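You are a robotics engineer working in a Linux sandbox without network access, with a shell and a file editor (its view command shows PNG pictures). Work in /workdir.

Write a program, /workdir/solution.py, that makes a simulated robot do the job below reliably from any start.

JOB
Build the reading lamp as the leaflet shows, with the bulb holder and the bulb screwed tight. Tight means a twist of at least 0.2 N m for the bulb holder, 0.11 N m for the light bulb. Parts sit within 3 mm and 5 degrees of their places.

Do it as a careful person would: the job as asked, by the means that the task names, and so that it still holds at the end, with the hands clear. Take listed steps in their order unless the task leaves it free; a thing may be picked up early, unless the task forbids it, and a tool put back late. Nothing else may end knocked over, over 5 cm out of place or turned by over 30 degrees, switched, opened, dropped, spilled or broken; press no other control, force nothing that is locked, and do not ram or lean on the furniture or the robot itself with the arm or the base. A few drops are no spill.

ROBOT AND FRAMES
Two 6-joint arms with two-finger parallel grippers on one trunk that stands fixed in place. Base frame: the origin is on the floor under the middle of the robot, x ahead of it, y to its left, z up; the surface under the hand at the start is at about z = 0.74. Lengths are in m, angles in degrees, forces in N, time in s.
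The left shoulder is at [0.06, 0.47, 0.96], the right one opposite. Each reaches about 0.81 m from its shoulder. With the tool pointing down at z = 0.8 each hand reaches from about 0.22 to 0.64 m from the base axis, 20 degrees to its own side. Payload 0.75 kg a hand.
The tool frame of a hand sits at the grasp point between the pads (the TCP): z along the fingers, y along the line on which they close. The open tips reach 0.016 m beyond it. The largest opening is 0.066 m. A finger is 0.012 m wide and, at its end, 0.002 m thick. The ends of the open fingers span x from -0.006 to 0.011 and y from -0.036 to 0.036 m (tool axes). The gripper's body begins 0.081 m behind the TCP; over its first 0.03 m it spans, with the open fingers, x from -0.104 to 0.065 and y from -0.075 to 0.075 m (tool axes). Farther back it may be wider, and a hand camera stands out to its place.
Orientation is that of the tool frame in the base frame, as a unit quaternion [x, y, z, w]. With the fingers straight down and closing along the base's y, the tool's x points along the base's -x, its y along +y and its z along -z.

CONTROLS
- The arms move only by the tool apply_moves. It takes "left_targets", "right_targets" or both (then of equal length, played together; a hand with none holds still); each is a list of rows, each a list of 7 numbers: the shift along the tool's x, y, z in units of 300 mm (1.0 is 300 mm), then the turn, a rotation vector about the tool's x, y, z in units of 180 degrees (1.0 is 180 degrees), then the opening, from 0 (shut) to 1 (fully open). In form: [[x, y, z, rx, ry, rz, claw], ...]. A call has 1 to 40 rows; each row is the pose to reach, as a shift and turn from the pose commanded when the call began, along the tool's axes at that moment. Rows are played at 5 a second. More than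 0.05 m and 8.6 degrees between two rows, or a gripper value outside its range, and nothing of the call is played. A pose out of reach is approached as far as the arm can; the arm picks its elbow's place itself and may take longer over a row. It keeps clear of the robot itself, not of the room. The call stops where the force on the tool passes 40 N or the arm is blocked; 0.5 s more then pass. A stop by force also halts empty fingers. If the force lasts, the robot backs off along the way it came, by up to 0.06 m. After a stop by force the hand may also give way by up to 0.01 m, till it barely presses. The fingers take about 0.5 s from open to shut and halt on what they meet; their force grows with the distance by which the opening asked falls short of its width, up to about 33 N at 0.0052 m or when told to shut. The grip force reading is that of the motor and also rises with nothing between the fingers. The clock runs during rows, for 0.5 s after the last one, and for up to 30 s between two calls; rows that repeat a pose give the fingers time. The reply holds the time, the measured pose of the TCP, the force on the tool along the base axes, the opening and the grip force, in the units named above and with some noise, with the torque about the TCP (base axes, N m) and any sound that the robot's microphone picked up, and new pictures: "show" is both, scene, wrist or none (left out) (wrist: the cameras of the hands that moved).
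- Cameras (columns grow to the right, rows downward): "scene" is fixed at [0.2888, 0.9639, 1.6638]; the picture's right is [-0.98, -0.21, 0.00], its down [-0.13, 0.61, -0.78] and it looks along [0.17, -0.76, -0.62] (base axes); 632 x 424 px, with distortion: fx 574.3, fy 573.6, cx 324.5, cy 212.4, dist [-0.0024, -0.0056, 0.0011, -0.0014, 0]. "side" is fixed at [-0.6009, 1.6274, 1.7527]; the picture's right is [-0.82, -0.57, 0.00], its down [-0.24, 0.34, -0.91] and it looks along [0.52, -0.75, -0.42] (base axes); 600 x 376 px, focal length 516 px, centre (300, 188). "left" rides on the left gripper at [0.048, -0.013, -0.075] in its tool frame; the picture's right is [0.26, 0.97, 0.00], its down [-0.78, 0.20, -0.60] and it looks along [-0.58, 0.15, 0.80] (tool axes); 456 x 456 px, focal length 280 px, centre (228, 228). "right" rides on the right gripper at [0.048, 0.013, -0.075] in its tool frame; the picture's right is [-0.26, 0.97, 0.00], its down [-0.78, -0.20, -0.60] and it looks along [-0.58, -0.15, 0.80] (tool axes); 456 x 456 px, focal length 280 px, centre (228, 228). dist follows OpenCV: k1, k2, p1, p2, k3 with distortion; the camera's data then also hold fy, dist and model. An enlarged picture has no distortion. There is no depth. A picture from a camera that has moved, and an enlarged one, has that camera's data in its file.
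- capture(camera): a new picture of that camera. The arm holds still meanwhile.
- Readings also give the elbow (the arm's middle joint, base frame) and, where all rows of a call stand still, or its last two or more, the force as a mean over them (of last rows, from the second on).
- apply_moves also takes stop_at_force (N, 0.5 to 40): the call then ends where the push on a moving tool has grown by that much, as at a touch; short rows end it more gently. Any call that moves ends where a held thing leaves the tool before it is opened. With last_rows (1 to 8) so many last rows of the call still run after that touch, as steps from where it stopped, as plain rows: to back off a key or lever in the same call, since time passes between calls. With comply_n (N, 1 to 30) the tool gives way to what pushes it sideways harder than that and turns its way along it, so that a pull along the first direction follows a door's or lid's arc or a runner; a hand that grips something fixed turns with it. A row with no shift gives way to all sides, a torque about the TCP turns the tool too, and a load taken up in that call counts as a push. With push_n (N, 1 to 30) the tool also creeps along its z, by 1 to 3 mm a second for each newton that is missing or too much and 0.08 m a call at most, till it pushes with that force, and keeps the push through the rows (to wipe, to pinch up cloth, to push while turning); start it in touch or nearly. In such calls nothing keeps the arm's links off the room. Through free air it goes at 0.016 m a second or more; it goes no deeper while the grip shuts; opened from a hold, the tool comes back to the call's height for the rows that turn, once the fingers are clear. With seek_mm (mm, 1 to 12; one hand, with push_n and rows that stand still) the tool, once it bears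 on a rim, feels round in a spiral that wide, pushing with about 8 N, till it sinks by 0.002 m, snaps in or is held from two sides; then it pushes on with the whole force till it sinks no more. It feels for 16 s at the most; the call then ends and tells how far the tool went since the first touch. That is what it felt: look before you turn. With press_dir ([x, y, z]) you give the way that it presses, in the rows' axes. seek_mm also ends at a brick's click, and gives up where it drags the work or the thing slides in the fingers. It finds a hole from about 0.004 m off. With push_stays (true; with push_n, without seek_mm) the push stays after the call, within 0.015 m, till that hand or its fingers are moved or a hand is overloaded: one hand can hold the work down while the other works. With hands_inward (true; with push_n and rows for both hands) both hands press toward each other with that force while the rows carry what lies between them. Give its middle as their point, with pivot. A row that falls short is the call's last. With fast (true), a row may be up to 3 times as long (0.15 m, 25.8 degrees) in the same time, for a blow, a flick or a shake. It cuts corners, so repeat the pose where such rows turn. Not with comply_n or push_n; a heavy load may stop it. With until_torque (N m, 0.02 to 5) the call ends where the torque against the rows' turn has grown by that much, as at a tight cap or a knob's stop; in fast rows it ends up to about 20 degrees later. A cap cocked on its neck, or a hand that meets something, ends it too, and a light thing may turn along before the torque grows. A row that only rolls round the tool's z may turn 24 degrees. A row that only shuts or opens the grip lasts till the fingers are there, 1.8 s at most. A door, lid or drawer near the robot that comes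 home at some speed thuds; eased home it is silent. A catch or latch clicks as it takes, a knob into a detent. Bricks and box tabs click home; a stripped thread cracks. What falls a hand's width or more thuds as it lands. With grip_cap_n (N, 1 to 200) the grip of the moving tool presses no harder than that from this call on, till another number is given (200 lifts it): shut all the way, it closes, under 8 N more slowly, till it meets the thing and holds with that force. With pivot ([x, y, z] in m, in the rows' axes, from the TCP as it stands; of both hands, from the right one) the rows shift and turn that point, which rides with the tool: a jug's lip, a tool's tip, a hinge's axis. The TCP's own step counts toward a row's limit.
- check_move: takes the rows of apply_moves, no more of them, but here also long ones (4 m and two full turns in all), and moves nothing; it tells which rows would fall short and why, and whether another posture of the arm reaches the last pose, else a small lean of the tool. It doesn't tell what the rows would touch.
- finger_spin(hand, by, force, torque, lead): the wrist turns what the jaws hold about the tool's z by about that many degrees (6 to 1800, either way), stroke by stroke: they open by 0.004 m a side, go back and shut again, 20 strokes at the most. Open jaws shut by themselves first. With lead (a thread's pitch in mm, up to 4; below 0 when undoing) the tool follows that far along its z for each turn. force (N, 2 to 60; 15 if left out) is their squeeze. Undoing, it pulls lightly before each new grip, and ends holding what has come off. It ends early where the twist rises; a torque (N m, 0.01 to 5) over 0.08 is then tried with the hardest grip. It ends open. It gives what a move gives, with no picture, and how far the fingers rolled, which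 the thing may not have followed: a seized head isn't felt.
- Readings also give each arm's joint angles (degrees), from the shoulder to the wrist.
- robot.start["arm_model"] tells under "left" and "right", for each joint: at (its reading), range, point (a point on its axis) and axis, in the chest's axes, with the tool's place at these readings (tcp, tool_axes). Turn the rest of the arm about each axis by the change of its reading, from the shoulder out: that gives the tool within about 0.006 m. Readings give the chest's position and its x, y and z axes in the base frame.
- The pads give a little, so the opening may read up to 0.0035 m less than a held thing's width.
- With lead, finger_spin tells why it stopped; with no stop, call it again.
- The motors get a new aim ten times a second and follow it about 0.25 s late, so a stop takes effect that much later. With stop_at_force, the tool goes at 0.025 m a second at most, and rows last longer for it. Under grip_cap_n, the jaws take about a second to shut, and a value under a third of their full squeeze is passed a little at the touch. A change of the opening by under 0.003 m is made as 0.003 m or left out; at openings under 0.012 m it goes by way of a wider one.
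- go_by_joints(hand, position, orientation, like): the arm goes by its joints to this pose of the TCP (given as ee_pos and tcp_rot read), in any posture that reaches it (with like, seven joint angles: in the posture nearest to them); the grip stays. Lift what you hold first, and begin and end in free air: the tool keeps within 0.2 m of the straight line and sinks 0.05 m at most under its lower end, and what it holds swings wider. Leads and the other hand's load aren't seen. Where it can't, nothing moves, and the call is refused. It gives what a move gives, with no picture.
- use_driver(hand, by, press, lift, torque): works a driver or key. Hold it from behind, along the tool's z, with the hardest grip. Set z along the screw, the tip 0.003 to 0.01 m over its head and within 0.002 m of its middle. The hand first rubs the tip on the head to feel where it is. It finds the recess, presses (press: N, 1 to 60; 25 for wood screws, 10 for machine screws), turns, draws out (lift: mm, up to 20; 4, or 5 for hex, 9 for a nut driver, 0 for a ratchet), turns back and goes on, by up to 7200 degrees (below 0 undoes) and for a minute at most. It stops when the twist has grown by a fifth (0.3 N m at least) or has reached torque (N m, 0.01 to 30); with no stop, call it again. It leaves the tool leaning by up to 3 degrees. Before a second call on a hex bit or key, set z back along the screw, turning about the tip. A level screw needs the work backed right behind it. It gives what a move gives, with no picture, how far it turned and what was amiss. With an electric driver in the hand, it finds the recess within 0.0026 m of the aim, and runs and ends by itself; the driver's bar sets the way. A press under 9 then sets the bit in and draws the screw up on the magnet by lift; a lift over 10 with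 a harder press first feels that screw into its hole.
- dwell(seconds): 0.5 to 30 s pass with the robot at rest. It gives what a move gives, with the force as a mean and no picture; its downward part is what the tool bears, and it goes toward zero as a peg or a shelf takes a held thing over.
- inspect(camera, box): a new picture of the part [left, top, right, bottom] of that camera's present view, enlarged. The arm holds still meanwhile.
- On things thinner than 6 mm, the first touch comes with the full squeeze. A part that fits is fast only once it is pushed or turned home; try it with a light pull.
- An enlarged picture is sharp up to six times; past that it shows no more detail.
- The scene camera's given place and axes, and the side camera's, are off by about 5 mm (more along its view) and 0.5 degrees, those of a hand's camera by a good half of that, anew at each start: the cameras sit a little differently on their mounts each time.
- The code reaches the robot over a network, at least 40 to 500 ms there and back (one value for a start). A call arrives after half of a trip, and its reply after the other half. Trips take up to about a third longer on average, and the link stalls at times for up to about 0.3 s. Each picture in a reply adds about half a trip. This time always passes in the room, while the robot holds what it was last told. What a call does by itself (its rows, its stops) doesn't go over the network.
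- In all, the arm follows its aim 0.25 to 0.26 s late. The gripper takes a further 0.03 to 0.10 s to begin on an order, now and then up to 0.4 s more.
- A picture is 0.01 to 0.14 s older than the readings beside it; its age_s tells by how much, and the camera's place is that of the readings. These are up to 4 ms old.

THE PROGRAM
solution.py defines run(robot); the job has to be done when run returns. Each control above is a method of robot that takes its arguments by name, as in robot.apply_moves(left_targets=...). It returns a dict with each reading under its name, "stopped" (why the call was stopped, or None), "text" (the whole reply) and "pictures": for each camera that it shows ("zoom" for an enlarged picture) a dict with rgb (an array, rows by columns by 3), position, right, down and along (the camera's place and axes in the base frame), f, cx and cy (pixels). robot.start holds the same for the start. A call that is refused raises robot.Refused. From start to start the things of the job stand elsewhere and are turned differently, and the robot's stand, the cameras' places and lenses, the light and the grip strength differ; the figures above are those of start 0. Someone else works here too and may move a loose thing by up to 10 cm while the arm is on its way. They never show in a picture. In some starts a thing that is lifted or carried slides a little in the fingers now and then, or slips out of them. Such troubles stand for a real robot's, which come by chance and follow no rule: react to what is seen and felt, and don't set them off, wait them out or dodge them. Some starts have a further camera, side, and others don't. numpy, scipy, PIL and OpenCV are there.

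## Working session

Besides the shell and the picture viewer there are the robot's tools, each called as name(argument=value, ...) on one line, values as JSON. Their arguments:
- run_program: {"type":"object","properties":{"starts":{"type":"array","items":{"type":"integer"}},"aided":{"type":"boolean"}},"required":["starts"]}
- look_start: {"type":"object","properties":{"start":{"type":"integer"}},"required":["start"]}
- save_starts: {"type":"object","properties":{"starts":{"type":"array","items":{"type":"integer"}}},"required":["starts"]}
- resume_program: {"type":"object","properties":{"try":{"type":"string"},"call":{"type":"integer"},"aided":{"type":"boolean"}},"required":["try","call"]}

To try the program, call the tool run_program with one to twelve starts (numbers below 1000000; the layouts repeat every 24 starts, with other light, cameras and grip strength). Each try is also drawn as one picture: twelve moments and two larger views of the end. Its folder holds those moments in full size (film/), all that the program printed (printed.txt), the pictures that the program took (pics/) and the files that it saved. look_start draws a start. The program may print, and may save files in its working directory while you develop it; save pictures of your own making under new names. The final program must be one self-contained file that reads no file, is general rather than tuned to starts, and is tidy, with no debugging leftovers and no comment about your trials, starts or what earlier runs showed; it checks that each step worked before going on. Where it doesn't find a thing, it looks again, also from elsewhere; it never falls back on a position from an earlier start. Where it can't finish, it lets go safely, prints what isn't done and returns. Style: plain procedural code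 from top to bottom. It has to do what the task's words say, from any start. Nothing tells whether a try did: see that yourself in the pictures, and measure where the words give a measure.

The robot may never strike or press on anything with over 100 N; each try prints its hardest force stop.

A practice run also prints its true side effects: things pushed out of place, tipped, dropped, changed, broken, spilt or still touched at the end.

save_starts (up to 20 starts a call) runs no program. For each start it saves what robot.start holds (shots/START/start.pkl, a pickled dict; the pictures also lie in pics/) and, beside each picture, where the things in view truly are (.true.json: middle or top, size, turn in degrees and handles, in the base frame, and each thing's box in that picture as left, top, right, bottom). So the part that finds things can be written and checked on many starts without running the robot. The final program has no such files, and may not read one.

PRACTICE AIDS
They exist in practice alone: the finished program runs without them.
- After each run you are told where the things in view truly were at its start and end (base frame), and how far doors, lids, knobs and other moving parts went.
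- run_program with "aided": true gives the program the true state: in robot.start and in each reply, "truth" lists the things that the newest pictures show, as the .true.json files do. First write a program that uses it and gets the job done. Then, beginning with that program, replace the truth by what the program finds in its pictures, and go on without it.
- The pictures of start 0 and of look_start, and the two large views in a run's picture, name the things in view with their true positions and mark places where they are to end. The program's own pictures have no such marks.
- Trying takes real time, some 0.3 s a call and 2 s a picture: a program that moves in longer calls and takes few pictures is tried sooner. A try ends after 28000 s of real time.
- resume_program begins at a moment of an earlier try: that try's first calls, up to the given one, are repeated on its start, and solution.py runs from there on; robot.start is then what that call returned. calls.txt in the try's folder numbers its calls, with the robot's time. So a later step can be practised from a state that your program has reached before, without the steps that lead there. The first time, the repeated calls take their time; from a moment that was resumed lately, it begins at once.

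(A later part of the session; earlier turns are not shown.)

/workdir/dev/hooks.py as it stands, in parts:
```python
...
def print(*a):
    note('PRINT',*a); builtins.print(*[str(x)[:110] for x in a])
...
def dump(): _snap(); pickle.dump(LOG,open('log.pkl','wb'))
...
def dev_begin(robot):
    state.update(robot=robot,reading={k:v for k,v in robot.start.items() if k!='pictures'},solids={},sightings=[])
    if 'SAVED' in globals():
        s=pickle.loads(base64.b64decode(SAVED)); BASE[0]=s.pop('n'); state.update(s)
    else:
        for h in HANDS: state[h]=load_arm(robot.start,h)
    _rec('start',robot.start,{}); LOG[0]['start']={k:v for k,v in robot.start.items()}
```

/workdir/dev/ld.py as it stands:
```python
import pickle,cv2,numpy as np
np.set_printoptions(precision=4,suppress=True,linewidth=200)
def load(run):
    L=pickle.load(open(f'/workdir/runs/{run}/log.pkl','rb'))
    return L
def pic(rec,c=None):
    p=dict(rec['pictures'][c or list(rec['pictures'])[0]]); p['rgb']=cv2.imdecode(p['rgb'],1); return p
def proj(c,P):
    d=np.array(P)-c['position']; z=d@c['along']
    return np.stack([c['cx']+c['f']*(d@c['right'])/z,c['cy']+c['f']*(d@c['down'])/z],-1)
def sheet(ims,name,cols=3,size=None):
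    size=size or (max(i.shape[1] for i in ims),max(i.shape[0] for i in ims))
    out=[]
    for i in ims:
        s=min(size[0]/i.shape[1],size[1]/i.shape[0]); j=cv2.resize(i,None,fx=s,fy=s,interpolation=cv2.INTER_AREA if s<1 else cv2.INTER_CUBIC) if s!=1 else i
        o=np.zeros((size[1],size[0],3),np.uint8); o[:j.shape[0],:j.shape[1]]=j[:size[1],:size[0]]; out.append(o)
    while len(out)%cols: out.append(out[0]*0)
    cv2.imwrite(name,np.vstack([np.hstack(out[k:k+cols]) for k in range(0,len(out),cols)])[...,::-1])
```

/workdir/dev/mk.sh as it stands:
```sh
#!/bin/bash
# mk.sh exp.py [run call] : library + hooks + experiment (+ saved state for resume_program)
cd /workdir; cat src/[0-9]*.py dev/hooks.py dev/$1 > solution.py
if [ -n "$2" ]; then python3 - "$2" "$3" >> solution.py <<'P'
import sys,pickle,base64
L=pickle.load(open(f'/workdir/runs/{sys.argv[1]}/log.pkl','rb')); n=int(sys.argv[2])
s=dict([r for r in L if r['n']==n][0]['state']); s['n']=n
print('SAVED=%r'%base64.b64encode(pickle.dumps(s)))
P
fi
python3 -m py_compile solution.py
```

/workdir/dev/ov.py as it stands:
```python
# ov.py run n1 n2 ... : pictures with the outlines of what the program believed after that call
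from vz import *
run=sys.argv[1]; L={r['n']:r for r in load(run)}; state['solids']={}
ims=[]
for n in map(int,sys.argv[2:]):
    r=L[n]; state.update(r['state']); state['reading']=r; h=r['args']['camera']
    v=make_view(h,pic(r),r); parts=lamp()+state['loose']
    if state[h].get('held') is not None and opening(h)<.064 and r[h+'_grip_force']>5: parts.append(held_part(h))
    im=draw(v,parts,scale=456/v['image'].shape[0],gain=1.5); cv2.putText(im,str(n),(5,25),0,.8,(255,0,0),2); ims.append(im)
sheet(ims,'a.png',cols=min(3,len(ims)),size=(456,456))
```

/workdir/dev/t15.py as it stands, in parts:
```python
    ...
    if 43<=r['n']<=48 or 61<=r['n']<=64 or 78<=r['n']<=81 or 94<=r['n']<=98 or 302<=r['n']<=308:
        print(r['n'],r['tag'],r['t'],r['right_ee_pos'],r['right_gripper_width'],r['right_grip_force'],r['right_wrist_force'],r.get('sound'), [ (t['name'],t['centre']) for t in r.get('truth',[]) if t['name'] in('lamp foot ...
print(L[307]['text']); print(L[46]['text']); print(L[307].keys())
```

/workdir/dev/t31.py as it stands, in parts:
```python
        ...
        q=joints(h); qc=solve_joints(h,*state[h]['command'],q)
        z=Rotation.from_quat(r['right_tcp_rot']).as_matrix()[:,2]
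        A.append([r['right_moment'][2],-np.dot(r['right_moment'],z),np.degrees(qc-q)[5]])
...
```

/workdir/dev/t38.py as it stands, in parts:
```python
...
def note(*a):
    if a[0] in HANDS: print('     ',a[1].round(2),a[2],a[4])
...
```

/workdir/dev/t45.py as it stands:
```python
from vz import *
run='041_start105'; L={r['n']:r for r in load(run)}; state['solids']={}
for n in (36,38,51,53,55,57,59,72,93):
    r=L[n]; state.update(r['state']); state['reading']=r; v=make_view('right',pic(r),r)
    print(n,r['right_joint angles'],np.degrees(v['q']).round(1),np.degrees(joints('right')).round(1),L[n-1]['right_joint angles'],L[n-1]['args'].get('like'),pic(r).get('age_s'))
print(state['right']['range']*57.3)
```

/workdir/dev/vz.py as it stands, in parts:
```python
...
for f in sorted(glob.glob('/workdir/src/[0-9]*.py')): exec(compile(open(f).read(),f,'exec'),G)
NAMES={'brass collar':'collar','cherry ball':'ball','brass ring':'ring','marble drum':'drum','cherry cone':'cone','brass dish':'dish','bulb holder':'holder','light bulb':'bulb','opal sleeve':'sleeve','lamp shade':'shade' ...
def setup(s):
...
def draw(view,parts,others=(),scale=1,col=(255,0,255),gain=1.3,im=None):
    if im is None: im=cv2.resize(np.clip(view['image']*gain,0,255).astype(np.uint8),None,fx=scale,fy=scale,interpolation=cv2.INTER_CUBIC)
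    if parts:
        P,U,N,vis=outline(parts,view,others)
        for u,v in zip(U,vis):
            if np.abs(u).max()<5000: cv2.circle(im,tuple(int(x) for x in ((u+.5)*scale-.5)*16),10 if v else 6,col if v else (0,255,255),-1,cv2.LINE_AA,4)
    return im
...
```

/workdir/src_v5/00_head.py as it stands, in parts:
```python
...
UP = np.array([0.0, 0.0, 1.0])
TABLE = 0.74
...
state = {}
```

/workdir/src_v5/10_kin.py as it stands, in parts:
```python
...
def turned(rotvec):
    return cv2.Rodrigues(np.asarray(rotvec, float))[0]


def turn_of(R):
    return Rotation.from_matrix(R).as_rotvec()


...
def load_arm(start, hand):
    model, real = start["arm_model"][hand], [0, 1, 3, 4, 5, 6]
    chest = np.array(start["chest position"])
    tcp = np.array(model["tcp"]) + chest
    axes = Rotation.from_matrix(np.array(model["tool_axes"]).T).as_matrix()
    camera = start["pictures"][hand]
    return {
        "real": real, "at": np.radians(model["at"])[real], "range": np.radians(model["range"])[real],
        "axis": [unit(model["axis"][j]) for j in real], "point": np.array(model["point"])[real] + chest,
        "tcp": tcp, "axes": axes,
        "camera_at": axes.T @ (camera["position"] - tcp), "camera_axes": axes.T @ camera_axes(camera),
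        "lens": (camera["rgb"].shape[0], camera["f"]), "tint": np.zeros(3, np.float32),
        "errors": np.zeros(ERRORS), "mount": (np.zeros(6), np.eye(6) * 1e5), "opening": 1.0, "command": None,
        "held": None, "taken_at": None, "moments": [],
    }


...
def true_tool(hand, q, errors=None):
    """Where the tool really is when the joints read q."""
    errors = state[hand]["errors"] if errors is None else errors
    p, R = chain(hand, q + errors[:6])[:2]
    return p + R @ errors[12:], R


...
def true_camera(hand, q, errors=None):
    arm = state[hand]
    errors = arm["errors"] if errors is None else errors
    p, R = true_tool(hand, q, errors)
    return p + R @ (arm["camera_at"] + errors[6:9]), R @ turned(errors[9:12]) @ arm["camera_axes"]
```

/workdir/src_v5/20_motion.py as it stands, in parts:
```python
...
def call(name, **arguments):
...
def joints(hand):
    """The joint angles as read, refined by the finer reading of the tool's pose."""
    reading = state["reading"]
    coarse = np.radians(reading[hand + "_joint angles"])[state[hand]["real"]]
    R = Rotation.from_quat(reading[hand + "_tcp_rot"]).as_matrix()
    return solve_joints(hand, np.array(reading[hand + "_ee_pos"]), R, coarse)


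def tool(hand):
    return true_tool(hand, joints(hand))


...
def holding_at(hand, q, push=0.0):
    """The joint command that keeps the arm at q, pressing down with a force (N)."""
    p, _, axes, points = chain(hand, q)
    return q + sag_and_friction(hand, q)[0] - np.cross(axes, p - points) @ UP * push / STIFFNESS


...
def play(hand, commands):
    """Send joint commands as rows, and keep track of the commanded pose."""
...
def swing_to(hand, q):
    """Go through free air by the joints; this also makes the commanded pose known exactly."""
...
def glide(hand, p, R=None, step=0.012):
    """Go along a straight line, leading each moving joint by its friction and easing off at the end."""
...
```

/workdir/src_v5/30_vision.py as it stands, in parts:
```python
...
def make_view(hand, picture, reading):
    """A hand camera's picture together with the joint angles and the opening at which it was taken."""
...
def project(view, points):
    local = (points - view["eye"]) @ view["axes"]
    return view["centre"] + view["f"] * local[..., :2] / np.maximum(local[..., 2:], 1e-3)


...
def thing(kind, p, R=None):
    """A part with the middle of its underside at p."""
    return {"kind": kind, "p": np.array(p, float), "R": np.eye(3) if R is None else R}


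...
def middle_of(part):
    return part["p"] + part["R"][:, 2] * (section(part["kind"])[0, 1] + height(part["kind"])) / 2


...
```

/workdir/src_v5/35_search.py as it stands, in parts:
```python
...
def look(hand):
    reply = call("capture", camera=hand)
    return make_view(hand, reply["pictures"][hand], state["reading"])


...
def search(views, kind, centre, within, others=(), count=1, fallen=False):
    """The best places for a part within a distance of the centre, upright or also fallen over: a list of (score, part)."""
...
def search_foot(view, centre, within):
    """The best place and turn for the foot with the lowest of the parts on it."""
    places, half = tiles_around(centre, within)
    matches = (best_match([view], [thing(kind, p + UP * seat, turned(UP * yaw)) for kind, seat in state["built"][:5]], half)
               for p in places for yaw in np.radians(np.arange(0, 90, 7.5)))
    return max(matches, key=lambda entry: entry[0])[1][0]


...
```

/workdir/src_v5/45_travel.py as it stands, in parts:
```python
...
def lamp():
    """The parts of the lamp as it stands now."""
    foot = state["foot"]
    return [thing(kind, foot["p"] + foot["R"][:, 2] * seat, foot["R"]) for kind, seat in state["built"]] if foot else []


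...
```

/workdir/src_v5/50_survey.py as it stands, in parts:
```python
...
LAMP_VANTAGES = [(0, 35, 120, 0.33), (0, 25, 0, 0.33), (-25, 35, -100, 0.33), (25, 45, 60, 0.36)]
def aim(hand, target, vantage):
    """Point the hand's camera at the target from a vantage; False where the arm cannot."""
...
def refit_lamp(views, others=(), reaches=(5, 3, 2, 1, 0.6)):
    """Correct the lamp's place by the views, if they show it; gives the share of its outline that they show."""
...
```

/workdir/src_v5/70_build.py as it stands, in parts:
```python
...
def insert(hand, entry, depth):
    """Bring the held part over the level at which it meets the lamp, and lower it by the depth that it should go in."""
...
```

```bash
cd /workdir/dev; cat > t46.py <<'E'
from vz import *
run='041_start105'; L={r['n']:r for r in load(run)}; state['solids']={}
ims=[]
for n in (36,51,59,72,80,93):
    r=L[n]; state.update(r['state']); state['reading']=r; v=make_view('right',pic(r),r)
    state['foot']=thing('rod',[.302,-.091,.74],turned(UP*np.radians(10))) if n>40 else state['foot']
    im=draw(v,lamp()+state['loose'],scale=1,gain=1.3); cv2.putText(im,str(n),(5,25),0,.8,(255,0,0),2); ims.append(im)
    P=pic(r); print(n,P['position'],P['along'],r['right_ee_pos'],r['right_tcp_rot'],[ (t['centre'],t['yaw'],t.get('box')) for t in r.get('truth',[]) if t['name']=='lamp foot'],r['t'])
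sheet(ims,'a.png',cols=3,size=(456,456))
E
python3 t46.py
```

```text
36 [ 0.3736 -0.0796  1.1043] [ 0.301  -0.2633 -0.9165] [0.4027, -0.1, 1.0219] [0.613, 0.744, 0.265, 0.029] [([0.548, -0.036, 0.823], -94.0, None)] 118.1
51 [ 0.1702 -0.1521  1.0927] [ 0.3464 -0.1947 -0.9176] [0.2023, -0.1662, 1.0101] [0.511, 0.821, 0.254, -0.007] [([0.285, -0.087, 0.823], -80.0, None)] 172.4
59 [ 0.1928 -0.1661  1.1001] [ 0.3424 -0.2091 -0.916 ] [0.2247, -0.1813, 1.0176] [0.544, 0.797, 0.264, 0.005] [([0.285, -0.087, 0.823], -80.0, None)] 183.9
72 [ 0.1751 -0.141   1.0923] [ 0.3501 -0.1965 -0.9159] [0.2078, -0.1549, 1.0097] [0.509, 0.823, 0.253, -0.006] [([0.284, -0.086, 0.823], -80.0, None)] 213.2
80 [ 0.1928 -0.1599  1.0999] [ 0.3426 -0.2074 -0.9163] [0.2248, -0.1752, 1.0175] [0.539, 0.801, 0.263, 0.003] [([0.284, -0.086, 0.823], -80.0, None)] 224.6
93 [ 0.1732 -0.1413  1.0925] [ 0.3479 -0.1902 -0.918 ] [0.2051, -0.1545, 1.0099] [0.506, 0.824, 0.254, -0.009] [([0.28, -0.085, 0.823], -79.0, None)] 254.1
```

View /workdir/dev/a.png

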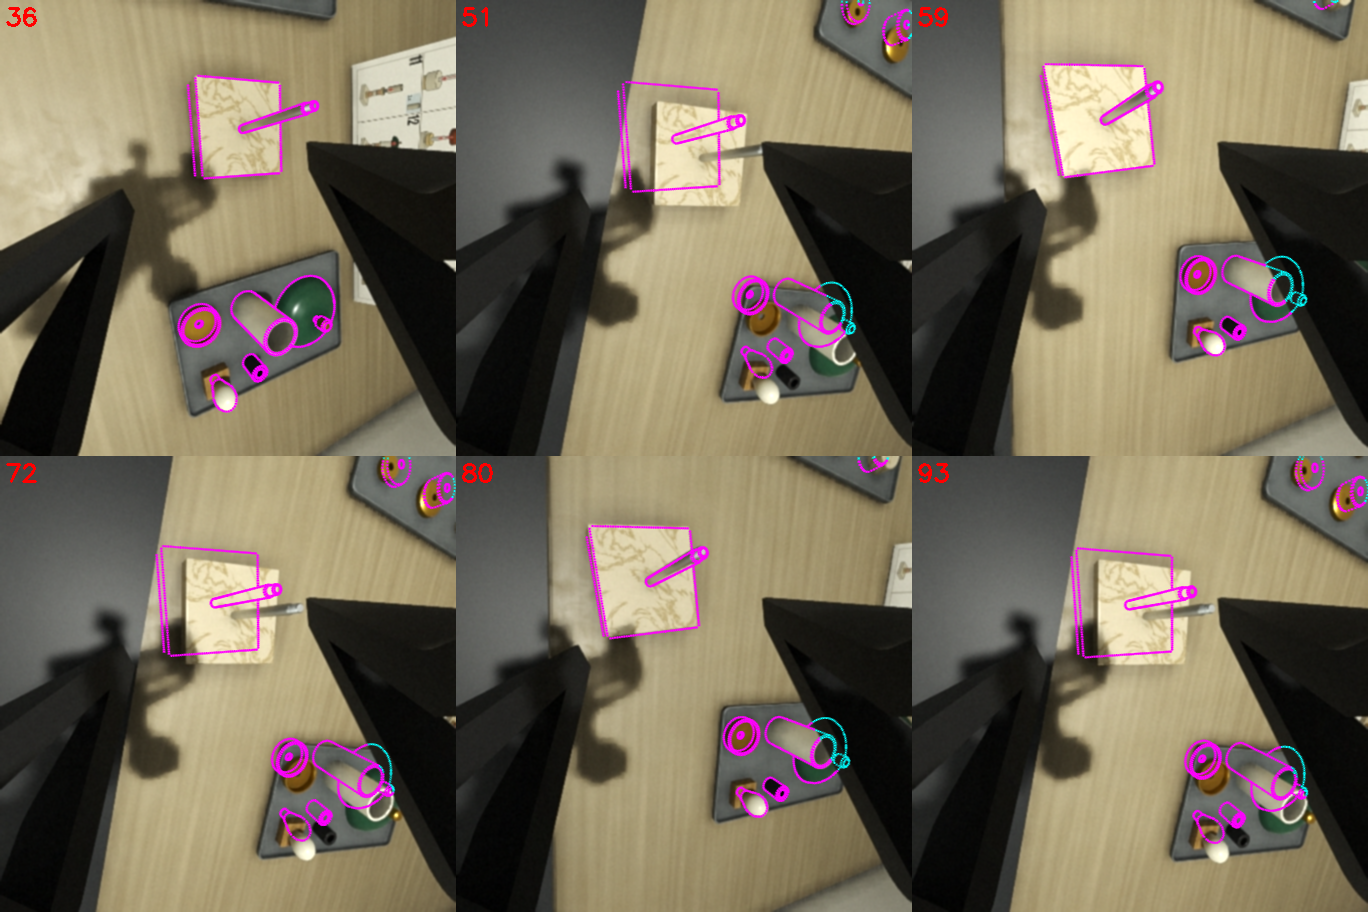

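```bash
cd /workdir/dev; cat > t47.py <<'E'
from vz import *
from scipy.optimize import least_squares
run='041_start105'; L={r['n']:r for r in load(run)}; state['solids']={}
for n in (51,72,93,114,59):
    r=L[n]; state.update(r['state']); state['reading']=r; v=make_view('right',pic(r),r)
    tr=[t for t in r['truth'] if t['name']=='lamp foot'][0]['centre']
    state['foot']=thing('rod',[tr[0]+.017,tr[1]-.004,.74],turned(UP*np.radians(10)))
    true_foot=state['foot']; parts=lamp()+[p for p in state['loose'] if p['kind'] in('dish','holder','bulb','sleeve')]
    obs=[]
    for p in parts[2:]:
        s=search([v],p['kind'],p['p'],.07)
        if s and s[0][0]>.2: obs.append((middle_of(p),project(v,middle_of(s[0][1]))))
    state['foot']=search_foot(v,true_foot['p'],.06); refit_lamp([v],[],(12,8,5,3,2,1)); f=state['foot']
    Rz=np.eye(3)
    for loc in ([.06,.06,.03],[-.06,.06,.03],[.06,-.06,.03],[-.06,-.06,.03],[0,0,.16]):
        obs.append((true_foot['p']+true_foot['R']@loc,project(v,f['p']+f['R']@loc)))
    X=np.array([o[0] for o in obs]); U=np.array([o[1] for o in obs])
    def res(d,mask):
        w=dict(v); w['eye'],w['axes']=true_camera('right',v['q']+d*mask); return np.r_[(project(w,X)-U).ravel(),d*3]
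    s=least_squares(res,np.zeros(6),args=(np.ones(6),)); print(n,len(obs),'all',np.degrees(s.x).round(1),np.abs(s.fun).max().round(1),' prev move',np.degrees(v['q']).round()-np.delete(L[n-2]['right_joint angles'],2).round())
    print('   rot',np.degrees(turn_of(true_camera('right',v['q']+s.x)[1]@v['axes'].T)).round(1),'tool',((true_tool('right',v['q']+s.x)[0]-v['tool'][0])*1000).round(), 'reading err',((v['tool'][0]-r['right_ee_pos'])*1000).round())
    print('  ',L[n-1]['t']-L[n-2]['t'],r['t']-L[n-1]['t'],L[n-1]['text'][:600].replace('\n',' | ') if n==51 else '')
E
python3 t47.py
```

```text
51 9 all [ 2.3 -0.9  2.2  4.3 -1.7 -4.5] 1.6  prev move [  9. -21.  -8.  -8.  58. 134.]
   rot [0.7 1.5 5. ] tool [-24.   4.  -8.] reading err [7. 9. 9.]
   2.700000000000017 0.0 t: 172.4 | left_ee_pos: [0.2983, 0.3838, 1.0789] | left_tcp_rot: [0.191, 0.978, -0.006, 0.082] | left_wrist_force: [0.6, -0.1, 0.2] | left_moment: [0.0, -0.02, -0.02] | left_gripper_width: 0.066 | left_grip_force: 0.0 | left_joint angles: [20.6, -26.1, 0.0, 112.2, -0.9, 84.5, -1.5] | left_elbow: [-0.0129, 0.498, 1.256] | right_ee_pos: [0.2023, -0.1662, 1.0101] | right_tcp_rot: [0.511, 0.821, 0.254, -0.007] | right_wrist_force: [-0.1, 1.4, -5.8] | right_moment: [0.21, -0.06, 0.01] | right_gripper_width: 0.0655 | right_grip_force: 0.0 | right_joint angles: [67.1, -21.0, 0.0, 125.9, -5.1, 45.9, 133.3] | right_elbow: [0.04, -0.5
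72 9 all [ 1.3 -0.5  1.5  3.9 -1.1 -4.3] 1.9  prev move [  9. -21.  -8. -11.  60. 136.]
   rot [0.4 1.4 4. ] tool [-17.   3.  -6.] reading err [6. 9. 9.]
   2.6999999999999886 0.0 
93 9 all [ 1.7 -0.6  1.5  3.5 -1.1 -3.8] 1.5  prev move [  9. -21.  -9. -11.  61. 135.]
   rot [0.4 1.2 4. ] tool [-19.   3.  -5.] reading err [7. 9. 9.]
   2.6999999999999886 0.0 
114 9 all [ 1.8 -0.5  1.7  3.9 -1.4 -4.1] 1.7  prev move [  9. -21.  -7. -10.  59. 136.]
   rot [0.5 1.4 4.3] tool [-20.   4.  -7.] reading err [ 7.  8. 10.]
   2.6000000000000227 0.0 
59 9 all [-0.2  0.6 -0.6  0.3  0.4 -0.3] 1.2  prev move [ 47.  14. -21. -56. -14. 161.]
   rot [-0.2  0.3 -0.1] tool [1. 2. 0.] reading err [7. 8. 9.]
   3.4000000000000057 0.0 
```

```bash
cd /workdir/dev; python3 - <<'E'
s=open('t47.py').read()
s=s.replace("for n in (51,72,93,114,59):","for n in (51,72,59,53,55,57):")
s=s[:s.index("    print('   rot'")]+'''    import itertools
    out=[]
    for k in (1,2):
        for c in itertools.combinations(range(6),k):
            m=np.zeros(6); m[list(c)]=1; s=least_squares(res,np.zeros(6),args=(m,)); out.append((np.sqrt((s.fun**2).mean()).round(1),c,np.degrees(s.x)[list(c)].round(1)))
    print('   ',sorted(out[:6],key=lambda o:o[0])[:2],sorted(out[6:],key=lambda o:o[0])[:3])
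'''
open('t48.py','w').write(s)
E
python3 t48.py; grep -c "lamp not found" ../runs/041_*/notes.txt ../runs/032_*/notes.txt | grep -v ":0"; python3 - <<'E'
import sys; sys.path.insert(0,'/workdir/dev')
from ld import *
L={r['n']:r for r in load('041_start105')}
for n in (49,50,51,58): print(n,L[n]['text'][600:1500].replace('\n',' | '))
E
```

```text
51 9 all [ 2.3 -0.9  2.2  4.3 -1.7 -4.5] 1.6  prev move [  9. -21.  -8.  -8.  58. 134.]
    [(np.float64(6.0), (0,), array([5.2])), (np.float64(11.9), (3,), array([4.6]))] [(np.float64(2.4), (3, 5), array([ 7.8, -7.8])), (np.float64(3.0), (0, 3), array([4.1, 1.9])), (np.float64(3.3), (0, 1), array([5. , 1.9]))]
72 9 all [ 1.3 -0.5  1.5  3.9 -1.1 -4.3] 1.9  prev move [  9. -21.  -8. -11.  60. 136.]
    [(np.float64(4.5), (0,), array([3.9])), (np.float64(8.9), (3,), array([3.4]))] [(np.float64(1.9), (3, 5), array([ 6. , -6.1])), (np.float64(2.4), (0, 1), array([3.7, 1.5])), (np.float64(2.6), (0, 2), array([4. , 0.8]))]
59 9 all [-0.2  0.6 -0.6  0.3  0.4 -0.3] 1.2  prev move [ 47.  14. -21. -56. -14. 161.]
    [(np.float64(0.5), (0,), array([0.])), (np.float64(0.5), (2,), array([-0.]))] [(np.float64(0.5), (0, 1), array([ 0., -0.])), (np.float64(0.5), (0, 2), array([ 0., -0.])), (np.float64(0.5), (0, 3), array([0. , 0.1]))]
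53 6 all [ 0.5  0.1 -0.3 -0.4  0.2  0.9] 0.5  prev move [ -10.   -3.    3.    5.    9. -128.]
    [(np.float64(0.5), (1,), array([-0.2])), (np.float64(0.5), (2,), array([-0.1]))] [(np.float64(0.4), (0, 1), array([ 0.1, -0.2])), (np.float64(0.4), (0, 2), array([ 0. , -0.1])), (np.float64(0.4), (1, 3), array([-0.2,  0.1]))]
55 5 all [-0.1 -0.1  0.1 -0.  -0.2 -0.2] 0.0  prev move [ 13.  -1.   4. -28.  -1. -48.]
    [(np.float64(0.2), (0,), array([-0.])), (np.float64(0.2), (1,), array([-0.1]))] [(np.float64(0.1), (0, 1), array([-0. , -0.1])), (np.float64(0.1), (0, 2), array([-0., -0.])), (np.float64(0.1), (0, 3), array([ 0.1, -0.2]))]
57 6 all [-0.7  0.5 -0.5  0.4  0.6 -0.5] 0.5  prev move [-53. -11.  15.  78.   7.  17.]
    [(np.float64(0.6), (2,), array([-0.3])), (np.float64(0.9), (1,), array([-0.5]))] [(np.float64(0.4), (2, 5), array([-0.4,  0.4])), (np.float64(0.4), (3, 4), array([ 0.4, -0.3])), (np.float64(0.5), (0, 3), array([-0.3,  0.5]))]
../runs/041_start104/notes.txt:5
../runs/041_start105/notes.txt:42
../runs/041_start108/notes.txt:2
../runs/032_start17/notes.txt:1
../runs/032_start8/notes.txt:3
49 599] | right joints allow a turn about the tool's z of: [180.0, -170.0] | chest position: [-0.0001, -0.0, 0.96] | chest axes: [[1.0, 0.0, 0.0], [0.0, 1.0, 0.0], [0.0, 0.0, 1.0]]
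50 181, 1.2609] | chest position: [-0.0001, -0.0, 0.96] | chest axes: [[1.0, 0.0, 0.0], [0.0, 1.0, 0.0], [0.0, 0.0, 1.0]]
51 
58 524, 1.2601] | chest position: [-0.0001, -0.0, 0.96] | chest axes: [[1.0, 0.0, 0.0], [0.0, 1.0, 0.0], [0.0, 0.0, 1.0]]
```

```bash
cd /workdir/dev; for r in 041_start104 041_start108 032_start17; do echo $r; grep -B3 -A2 "lamp not found" ../runs/$r/notes.txt | cut -c1-160 | head -24; done; python3 - <<'E'
import sys,glob,re; sys.path.insert(0,'/workdir/dev')
import numpy as np
for f in sorted(glob.glob('/workdir/runs/04[1]_*/notes.txt')+glob.glob('/workdir/runs/032_*/notes.txt')):
    t=open(f).read(); t=t[:t.index('=====')] if '=====' in t else t
    P=[np.array(m.split(),float) for m in re.findall(r'lamp found \[([^\]]*)\]',t)]
    print(f[14:26],[ (P[i+1]-P[i]).round(4)*1000 for i in range(0,min(len(P)-1,6),2)])
E
```

```text
041_start104
  #40 lamp found [ 0.5364 -0.0869  0.7384]
  #43 lamp [0.8856629729270935, 0.8827686309814453] [0.     0.0017 0.0008]
  #52 lamp found [ 0.2783 -0.0801  0.7339]
  #54 lamp not found
  #56 lamp not found
  #58 lamp not found
  #60 lamp not found
  #62 lamp not found
  #65 lamp found [ 0.2957 -0.103   0.7347]
  #67 lamp found [ 0.2959 -0.1019  0.7364]
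041_start108
  #40 lamp found [ 0.5805 -0.1353  0.7404]
  #43 lamp [0.8427156209945679, 0.8418073058128357] [-0.0004 -0.0002  0.0044]
  #52 lamp found [ 0.3066 -0.0907  0.741 ]
  #54 lamp not found
  #56 lamp not found
  #58 lamp found [ 0.3057 -0.0868  0.74  ]
  #61 lamp found [ 0.2892 -0.0752  0.7392]
032_start17
  #678 TRUE {'name': 'lamp shade', 'centre': [0.293, -0.088, 0.991], 'yaw': 51.0, 'tilt': 0, 'foot_top_z': [0.963, 1.02]}
  #678 TRUE {'name': 'lamp foot', 'centre': [0.294, -0.089, 0.823], 'yaw': -33.0, 'tilt': 0, 'foot_top_z': [0.74, 0.907]}
  #680 lamp found [ 0.2919 -0.0876  0.7357]
  #682 lamp not found
  #684 lamp found [ 0.2916 -0.0875  0.7393]
  #684 on lamp shade 0.7405 [-0.0005 -0.0008 -0.0008] [ 0.426  -0.1062]
032_start14/ [array([-0.2,  0.1, -0.3]), array([-6.4,  1.5, -0.2]), array([1. , 1.2, 1.9])]
032_start15/ [array([-0.1,  0.1,  1. ]), array([0. , 0.1, 0.4]), array([0.1, 0.6, 0.6])]
032_start16/ [array([-1.6,  0.4,  2.5]), array([-2. ,  0.5,  1.9]), array([-0.7,  0.1,  2. ])]
032_start17/ [array([-0.2,  0.1,  1.2]), array([-0.4,  0. ,  1.1]), array([0.5, 1.1, 2.3])]
032_start18/ [array([-0.7,  0. ,  1.3]), array([-0.2,  0.1,  1.4]), array([0.7, 1.1, 2.3])]
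032_start19/ [array([ 0.1,  0. , -0.1]), array([0. , 0.1, 1. ]), array([0.3, 0.9, 1.5])]
032_start20/ [array([-0.4, -0.2, -0.3]), array([ 0. , -0.1, -0.2]), array([0.4, 0.8, 1.4])]
032_start21/ [array([ 0.1, -0.2,  0.4]), array([-0.4,  0. ,  1.1]), array([0.6, 1.2, 2.2])]
032_start22/ [array([-1.4,  0.5,  2.6]), array([-0.2,  0.1,  0.9]), array([0.3, 1. , 1.9])]
032_start23/ [array([-0.9,  0.2,  1.5]), array([-0.8, -0.1,  1.4]), array([-0.4, -0.1, -0.8])]
032_start3/n [array([-0.3, -0.1,  1. ]), array([-0.6, -0.1,  1.6]), array([0.8, 1.5, 2.8])]
032_start8/n [array([0.7, 0.2, 2. ]), array([6.1, 3. , 2.3]), array([0.1, 1.4, 1.5])]
041_start100 [array([ 0.3,  0. , -0.2]), array([-0.2,  0. ,  0.2]), array([-0.1,  0.3, -0.5])]
041_start101 [array([-0.1,  0.1,  0.3]), array([-0.2, -0.1,  0.3]), array([-0.5,  0.7, -1. ])]
041_start102 [array([0. , 0. , 0.4]), array([-0.1, -0.1,  0.4]), array([0.1, 0.7, 1.4])]
041_start103 [array([ 0.4,  0. , -0.4]), array([0.1, 0. , 0.6]), array([0.1, 1. , 0.9])]
041_start104 [array([ 0.1, -0.2, -0.1]), array([ 17.4, -22.9,   0.8])]
041_start105 [array([ 0.4,  0. , -1.1]), array([-1.2,  7.6, -1.7]), array([ 2. , -1.9,  1. ])]
041_start106 [array([ 0.5,  0.2, -0.9]), array([ 0.4,  0.1, -1.1]), array([0.5, 1.3, 1.5])]
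041_start107 [array([-0.3, -0.1,  0.7]), array([0. , 0.1, 0. ]), array([0. , 0.2, 0.5])]
041_start108 [array([-0.8, -0.1, -1.3]), array([-0.9,  3.9, -1. ]), array([0.2, 1.7, 1.4])]
041_start109 [array([ 0.1,  0. , -0.1]), array([-0.5, -0.1,  1.3]), array([-0.2, -1.7, -1.3])]
041_start110 [array([-0.1, -0.1,  0. ]), array([-4.4,  0.8,  0.1]), array([0.8, 1. , 1.9])]
041_start111 [array([-0.1,  0.2,  1.3]), array([-0.4,  0. ,  1.2]), array([0.6, 1.2, 2.1])]
```

```bash
cd /workdir/dev; cat > e31.py <<'E'
def probe(tag):
    v=look('right'); state['foot']=search_foot(v,np.array([.31,-.095,TABLE]),.05); s=refit_lamp([v],[],(12,8,5,3,2,1)); note(tag,s,state['foot']['p'],state['reading']['t'],state['reading']['right_joint angles'],state['reading']['right_moment'])
def run(robot):
    try:
        dev_begin(robot); h='right'
        q0=joints(h); note('from',np.degrees(q0))
        aim(h,np.r_[state['foot']['p'][:2],TABLE+.07],LAMP_VANTAGES[0]); probe('first'); probe('again')
        for s in (.5,1,3): call('dwell',seconds=s); probe('dwell')
        play(h,[holding_at(h,joints(h))]*2); probe('hold')
        swing_to(h,joints(h)); probe('swing same')
        glide(h,tool(h)[0]+UP*.01); probe('glide')
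        q1=joints(h)
        swing_to(h,q0); note(state['reading']['right_joint angles']); swing_to(h,q1); probe('back and forth'); call('dwell',seconds=1); probe('dwell')
    except Exception: traceback.print_exc()
    finally: dump()
E
./mk.sh e31.py 041_start105 49
```

```text
(no output)
```

resume_program(try="041_start105", call=49, aided=true)

```text
start 105: the program ran to its end; ended at 228 s after 20 calls; force stops 0; side effects: none; picture: runs/042_start105/film.png
truly, at the start (base frame, m): lamp foot middle [0.548, -0.036, 0.823], turned -94.0 degrees; brass collar middle [0.58, 0.171, 0.752], turned -3.0 degrees; cherry ball middle [0.685, 0.256, 0.764], turned -3.0 degrees; brass ring middle [0.48, 0.176, 0.751], turned -3.0 degrees; marble drum middle [0.68, 0.167, 0.758], turned -3.0 degrees; brass ring middle [0.585, 0.261, 0.751], turned -3.0 degrees; cherry cone middle [0.485, 0.266, 0.76], turned -3.0 degrees; brass dish middle [0.455, -0.3, 0.753], turned 0.0 degrees; opal sleeve middle [0.535, -0.3, 0.794], turned 0.0 degrees; lamp shade middle [0.648, -0.35, 0.775], turned 0.0 degrees; bulb holder middle [0.53, -0.4, 0.763], turned 0.0 degrees; light bulb middle [0.465, -0.4, 0.779], turned 0.0 degrees; divider middle [0.385, 0.687, 0.784], turned -90.0 degrees; divider middle [0.385, 0.639, 0.784], turned -90.0 degrees; divider middle [0.385, 0.591, 0.784], turned -90.0 degrees; brass finial middle [0.275, 0.63, 0.754], turned 0.0 degrees
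truly, at the end (base frame, m): lamp foot middle [0.285, -0.087, 0.823], turned -80.0 degrees; brass collar middle [0.58, 0.171, 0.752], turned -3.0 degrees; cherry ball middle [0.685, 0.256, 0.764], turned -3.0 degrees; brass ring middle [0.48, 0.176, 0.751], turned -3.0 degrees; marble drum middle [0.68, 0.167, 0.758], turned -3.0 degrees; brass ring middle [0.585, 0.261, 0.751], turned -3.0 degrees; cherry cone middle [0.485, 0.266, 0.76], turned -3.0 degrees; brass dish middle [0.455, -0.3, 0.753], turned 0.0 degrees; opal sleeve middle [0.535, -0.3, 0.794], turned 0.0 degrees; lamp shade middle [0.648, -0.35, 0.775], turned 0.0 degrees; bulb holder middle [0.53, -0.4, 0.763], turned 0.0 degrees; light bulb middle [0.465, -0.4, 0.779], turned 0.0 degrees; divider middle [0.385, 0.543, 0.784], turned -90.0 degrees; divider middle [0.385, 0.591, 0.784], turned -90.0 degrees; spindle middle [0.495, 0.54, 0.796], turned 0.0 degrees; divider middle [0.385, 0.639, 0.784], turned -90.0 degrees
```

```bash
cd /workdir; cut -c1-220 runs/042_start105/notes.txt
```

```text
  #49 from [ 57.6955  -0.0739 133.6554   2.5278 -12.152    0.2645]
  #51 first 0.7651 [ 0.3382 -0.1089  0.7465] 172.4 [67.2, -20.8, 0.0, 125.9, -5.2, 45.9, 133.5] [0.21, -0.03, 0.02]
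  #52 again 0.9021 [ 0.3026 -0.0909  0.7396] 172.4 [67.2, -20.8, 0.0, 125.9, -5.2, 45.9, 133.5] [0.21, -0.03, 0.02]
  #54 dwell 0.9089 [ 0.3024 -0.091   0.7389] 181.6 [67.1, -21.1, 0.0, 125.6, -5.6, 46.1, 133.8] [0.15, 0.0, -0.01]
  #56 dwell 0.8939 [ 0.3025 -0.091   0.7393] 187.4 [67.1, -21.2, 0.0, 125.5, -5.6, 46.1, 133.8] [0.07, -0.01, 0.0]
  #58 dwell 0.8913 [ 0.3025 -0.0913  0.7389] 195.5 [67.1, -21.3, 0.0, 125.5, -5.6, 46.1, 133.8] [0.05, 0.02, 0.01]
  #60 hold 0.9014 [ 0.3026 -0.0909  0.7391] 200.9 [67.1, -21.3, 0.0, 125.4, -5.4, 46.3, 133.7] [0.17, -0.12, 0.0]
  #62 swing same 0.8955 [ 0.3027 -0.091   0.7394] 206.2 [67.0, -21.3, 0.0, 125.3, -5.4, 46.3, 133.7] [0.1, 0.01, 0.0]
  #64 glide 0.8801 [ 0.3024 -0.0913  0.739 ] 212.4 [66.8, -21.7, 0.0, 123.5, -4.6, 48.7, 132.7] [0.06, -0.04, -0.03]
  #65 [57.7, -0.9, 0.0, 133.3, 1.6, -11.8, 1.0]
  #67 back and forth 0.8941 [ 0.3023 -0.091   0.7388] 221.9 [66.6, -20.9, 0.0, 123.9, -4.4, 48.5, 132.2] [0.2, -0.09, 0.03]
  #69 dwell 0.8997 [ 0.3025 -0.0909  0.739 ] 227.8 [66.6, -21.1, 0.0, 123.7, -4.4, 48.6, 132.3] [0.13, -0.05, 0.05]
```

```bash
cd /workdir/dev; grep -n "#1[12][0-9] \|#1[345][0-9] " ../runs/041_start111/notes.txt | cut -c1-170; grep -h "held ball" ../runs/041_*/notes.txt | awk '{print $0}' | sed 's/.*held ball//' | cut -c1-80 | head -60 | awk '{printf "%s | ", $0; if (NR%2==0) print ""}' | sed 's/\[[^]]*\] tilt//g'; python3 ov.py 041_start111 124 127 129 143 146 148
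```

```text
32:  #112 on lamp collar 0.9636 [0.0004 0.0002 0.    ] [-0.0912 -0.0905]
33:  #112 ===== ball
34:  #116 refit ball 0.7063 [0.6496 0.2681 0.7451] [ 0.0005  0.0001 -0.0009] [ 0. -0.  1.]
35:  #118 refit ball 0.5889 [0.6494 0.2679 0.7456] [-0.0002 -0.0002  0.0005] [0. 0. 1.]
36:  #124 held ball 0.6705 [0.0001 0.0002 0.0005] tilt [ 2.1818 -0.29  ] 0.042
37:  #127 held ball 0.7238 [-0.0024  0.001  -0.001 ] tilt [ 3.3344 -4.428 ] 0.042
38:  #127 lamp [0.9055450558662415, 0.1940348893404007] [ 0.0003 -0.0003 -0.001 ]
39:  #129 held ball 0.6641 [0.0002 0.004  0.0015] tilt [  5.0803 -15.1171] 0.042
40:  #129 lamp 0.7172 [ 0.2913 -0.0886  0.9046] [ 0.248  -0.2326]
41:  #129 PRINT Looking again, as the ball has swung in the fingers.
42:  #129 MISHAP ball held 0.042 [ 0.2913 -0.0841  0.9673] t 313.1
43:  #130 TRUE {'name': 'cherry ball', 'centre': [0.294, -0.088, 0.958], 'yaw': -47.0, 'tilt': 6, 'foot_top_z': [0.937, 0.978]}
44:  #130 TRUE {'name': 'lamp foot', 'centre': [0.292, -0.087, 0.823], 'yaw': -55.0, 'tilt': 0, 'foot_top_z': [0.74, 0.907]}
45:  #133 lamp found [ 0.2923 -0.0846  0.7356]
46:  #135 lamp found [ 0.2915 -0.0847  0.7373]
47:  #136 upright 51.9419 51.9419 [[48. 39. 93. -4. -6. -2.]
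49:  #143 held ball 0.6701 [ 0.0044 -0.0037  0.0095] tilt [-2.1961 -1.3863] 0.0395
50:  #146 held ball 0.7086 [-0.0017  0.0015 -0.0002] tilt [ 2.0227 -5.7374] 0.0395
51:  #146 lamp [0.8677569627761841, 0.8694573044776917] [-0.0011 -0.0027  0.0009]
52:  #148 held ball 0.6402 [0.0001 0.0021 0.0004] tilt [ 1.6344 -6.3221] 0.0392
53:  #148 lamp 0.7831 [ 0.2908 -0.0877  0.9058] [ 0.2324 -0.2777]
54:  #150 held ball 0.7156 [ 0.0006 -0.0022  0.0006] tilt [-1.1711  6.0773] 0.0392
55:  #150 lamp 0.7758 [ 0.2909 -0.0878  0.9049] [0.0681 0.0479]
56:  #154 in 0.0171 0.013
57:  #155 down 0.017 -0.0015
58:  #159 on lamp ball 0.7349 [-0.     -0.0001  0.0015] [-0.2383  0.212 ]
59:  #159 ===== ring
 0.6411  [ 3.0816 -0.5209] 0.0415 |  0.6742  [ 1.4961 -3.0185] 0.0415 | 
 0.6846  [-1.4536  4.1597] 0.0415 |  0.7275  [ 0.443 -0.455] 0.0415 | 
 0.6904  [ 2.9465 -0.0674] 0.0417 |  0.7197  [0.0589 0.177 ] 0.0417 | 
 0.6293  [0.4091 0.7246] 0.0417 |  0.6595  [1.2302 0.2136] 0.0417 | 
 0.7029  [3.0361 0.3593] 0.0418 |  0.7387  [ 1.0293 -2.0871] 0.0418 | 
 0.7426  [-0.6241  2.8445] 0.0418 |  0.6821  [0.257 0.37 ] 0.0418 | 
 0.6352  [ 2.4665 -0.4466] 0.0424 |  0.6923  [-0.226  -0.2797] 0.0424 | 
 0.6708  [-0.3487  0.3444] 0.0424 |  0.624  [ 0.2693 -0.2518] 0.0424 | 
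 0.6365  [ 2.429  -0.6209] 0.0421 |  0.7177  [5.2533 2.0254] 0.0409 | 
 0.6146  [ 1.4562 -3.023 ] 0.0409 |  0.5694  [ 1.5533 -0.4837] 0.0409 | 
 0.6601  [ 2.412  -0.2265] 0.0414 |  0.7323  [-1.3629  0.0515] 0.0414 | 
 0.7339  [-0.36   -0.1656] 0.0414 |  0.7418  [-0.3229 -0.2072] 0.0414 | 
 0.7394  [-0.045 -0.769] 0.0412 |  0.6956  [ 3.5743 -3.5776] 0.0412 | 
 0.742  [-1.6579  2.5691] 0.0412 |  0.6643  [0.5525 0.0671] 0.0412 | 
 0.687  [2.6135 0.4818] 0.0421 |  0.712  [ 0.8195 -1.9547] 0.0421 | 
 0.7078  [-0.4881  2.1715] 0.0421 |  0.6966  [ 0.4009 -0.4661] 0.0421 | 
 0.6937  [1.8682 0.3226] 0.0413 |  0.6796  [-0.5767  0.2212] 0.0413 | 
 0.6775  [0.7432 0.0447] 0.0413 |  0.658  [ 0.5205 -0.1613] 0.0413 | 
 0.703  [ 2.4722 -0.0082] 0.0423 |  0.7169  [ 0.0836 -0.9424] 0.0423 | 
 0.707  [-0.2776  1.8901] 0.0423 |  0.7264  [ 0.1959 -0.3443] 0.0423 | 
 0.6705  [ 2.1818 -0.29  ] 0.042 |  0.7238  [ 3.3344 -4.428 ] 0.042 | 
 0.6641  [  5.0803 -15.1171] 0.042 |  0.6701  [-2.1961 -1.3863] 0.0395 | 
 0.7086  [ 2.0227 -5.7374] 0.0395 |  0.6402  [ 1.6344 -6.3221] 0.0392 | 
 0.7156  [-1.1711  6.0773] 0.0392 | 
```

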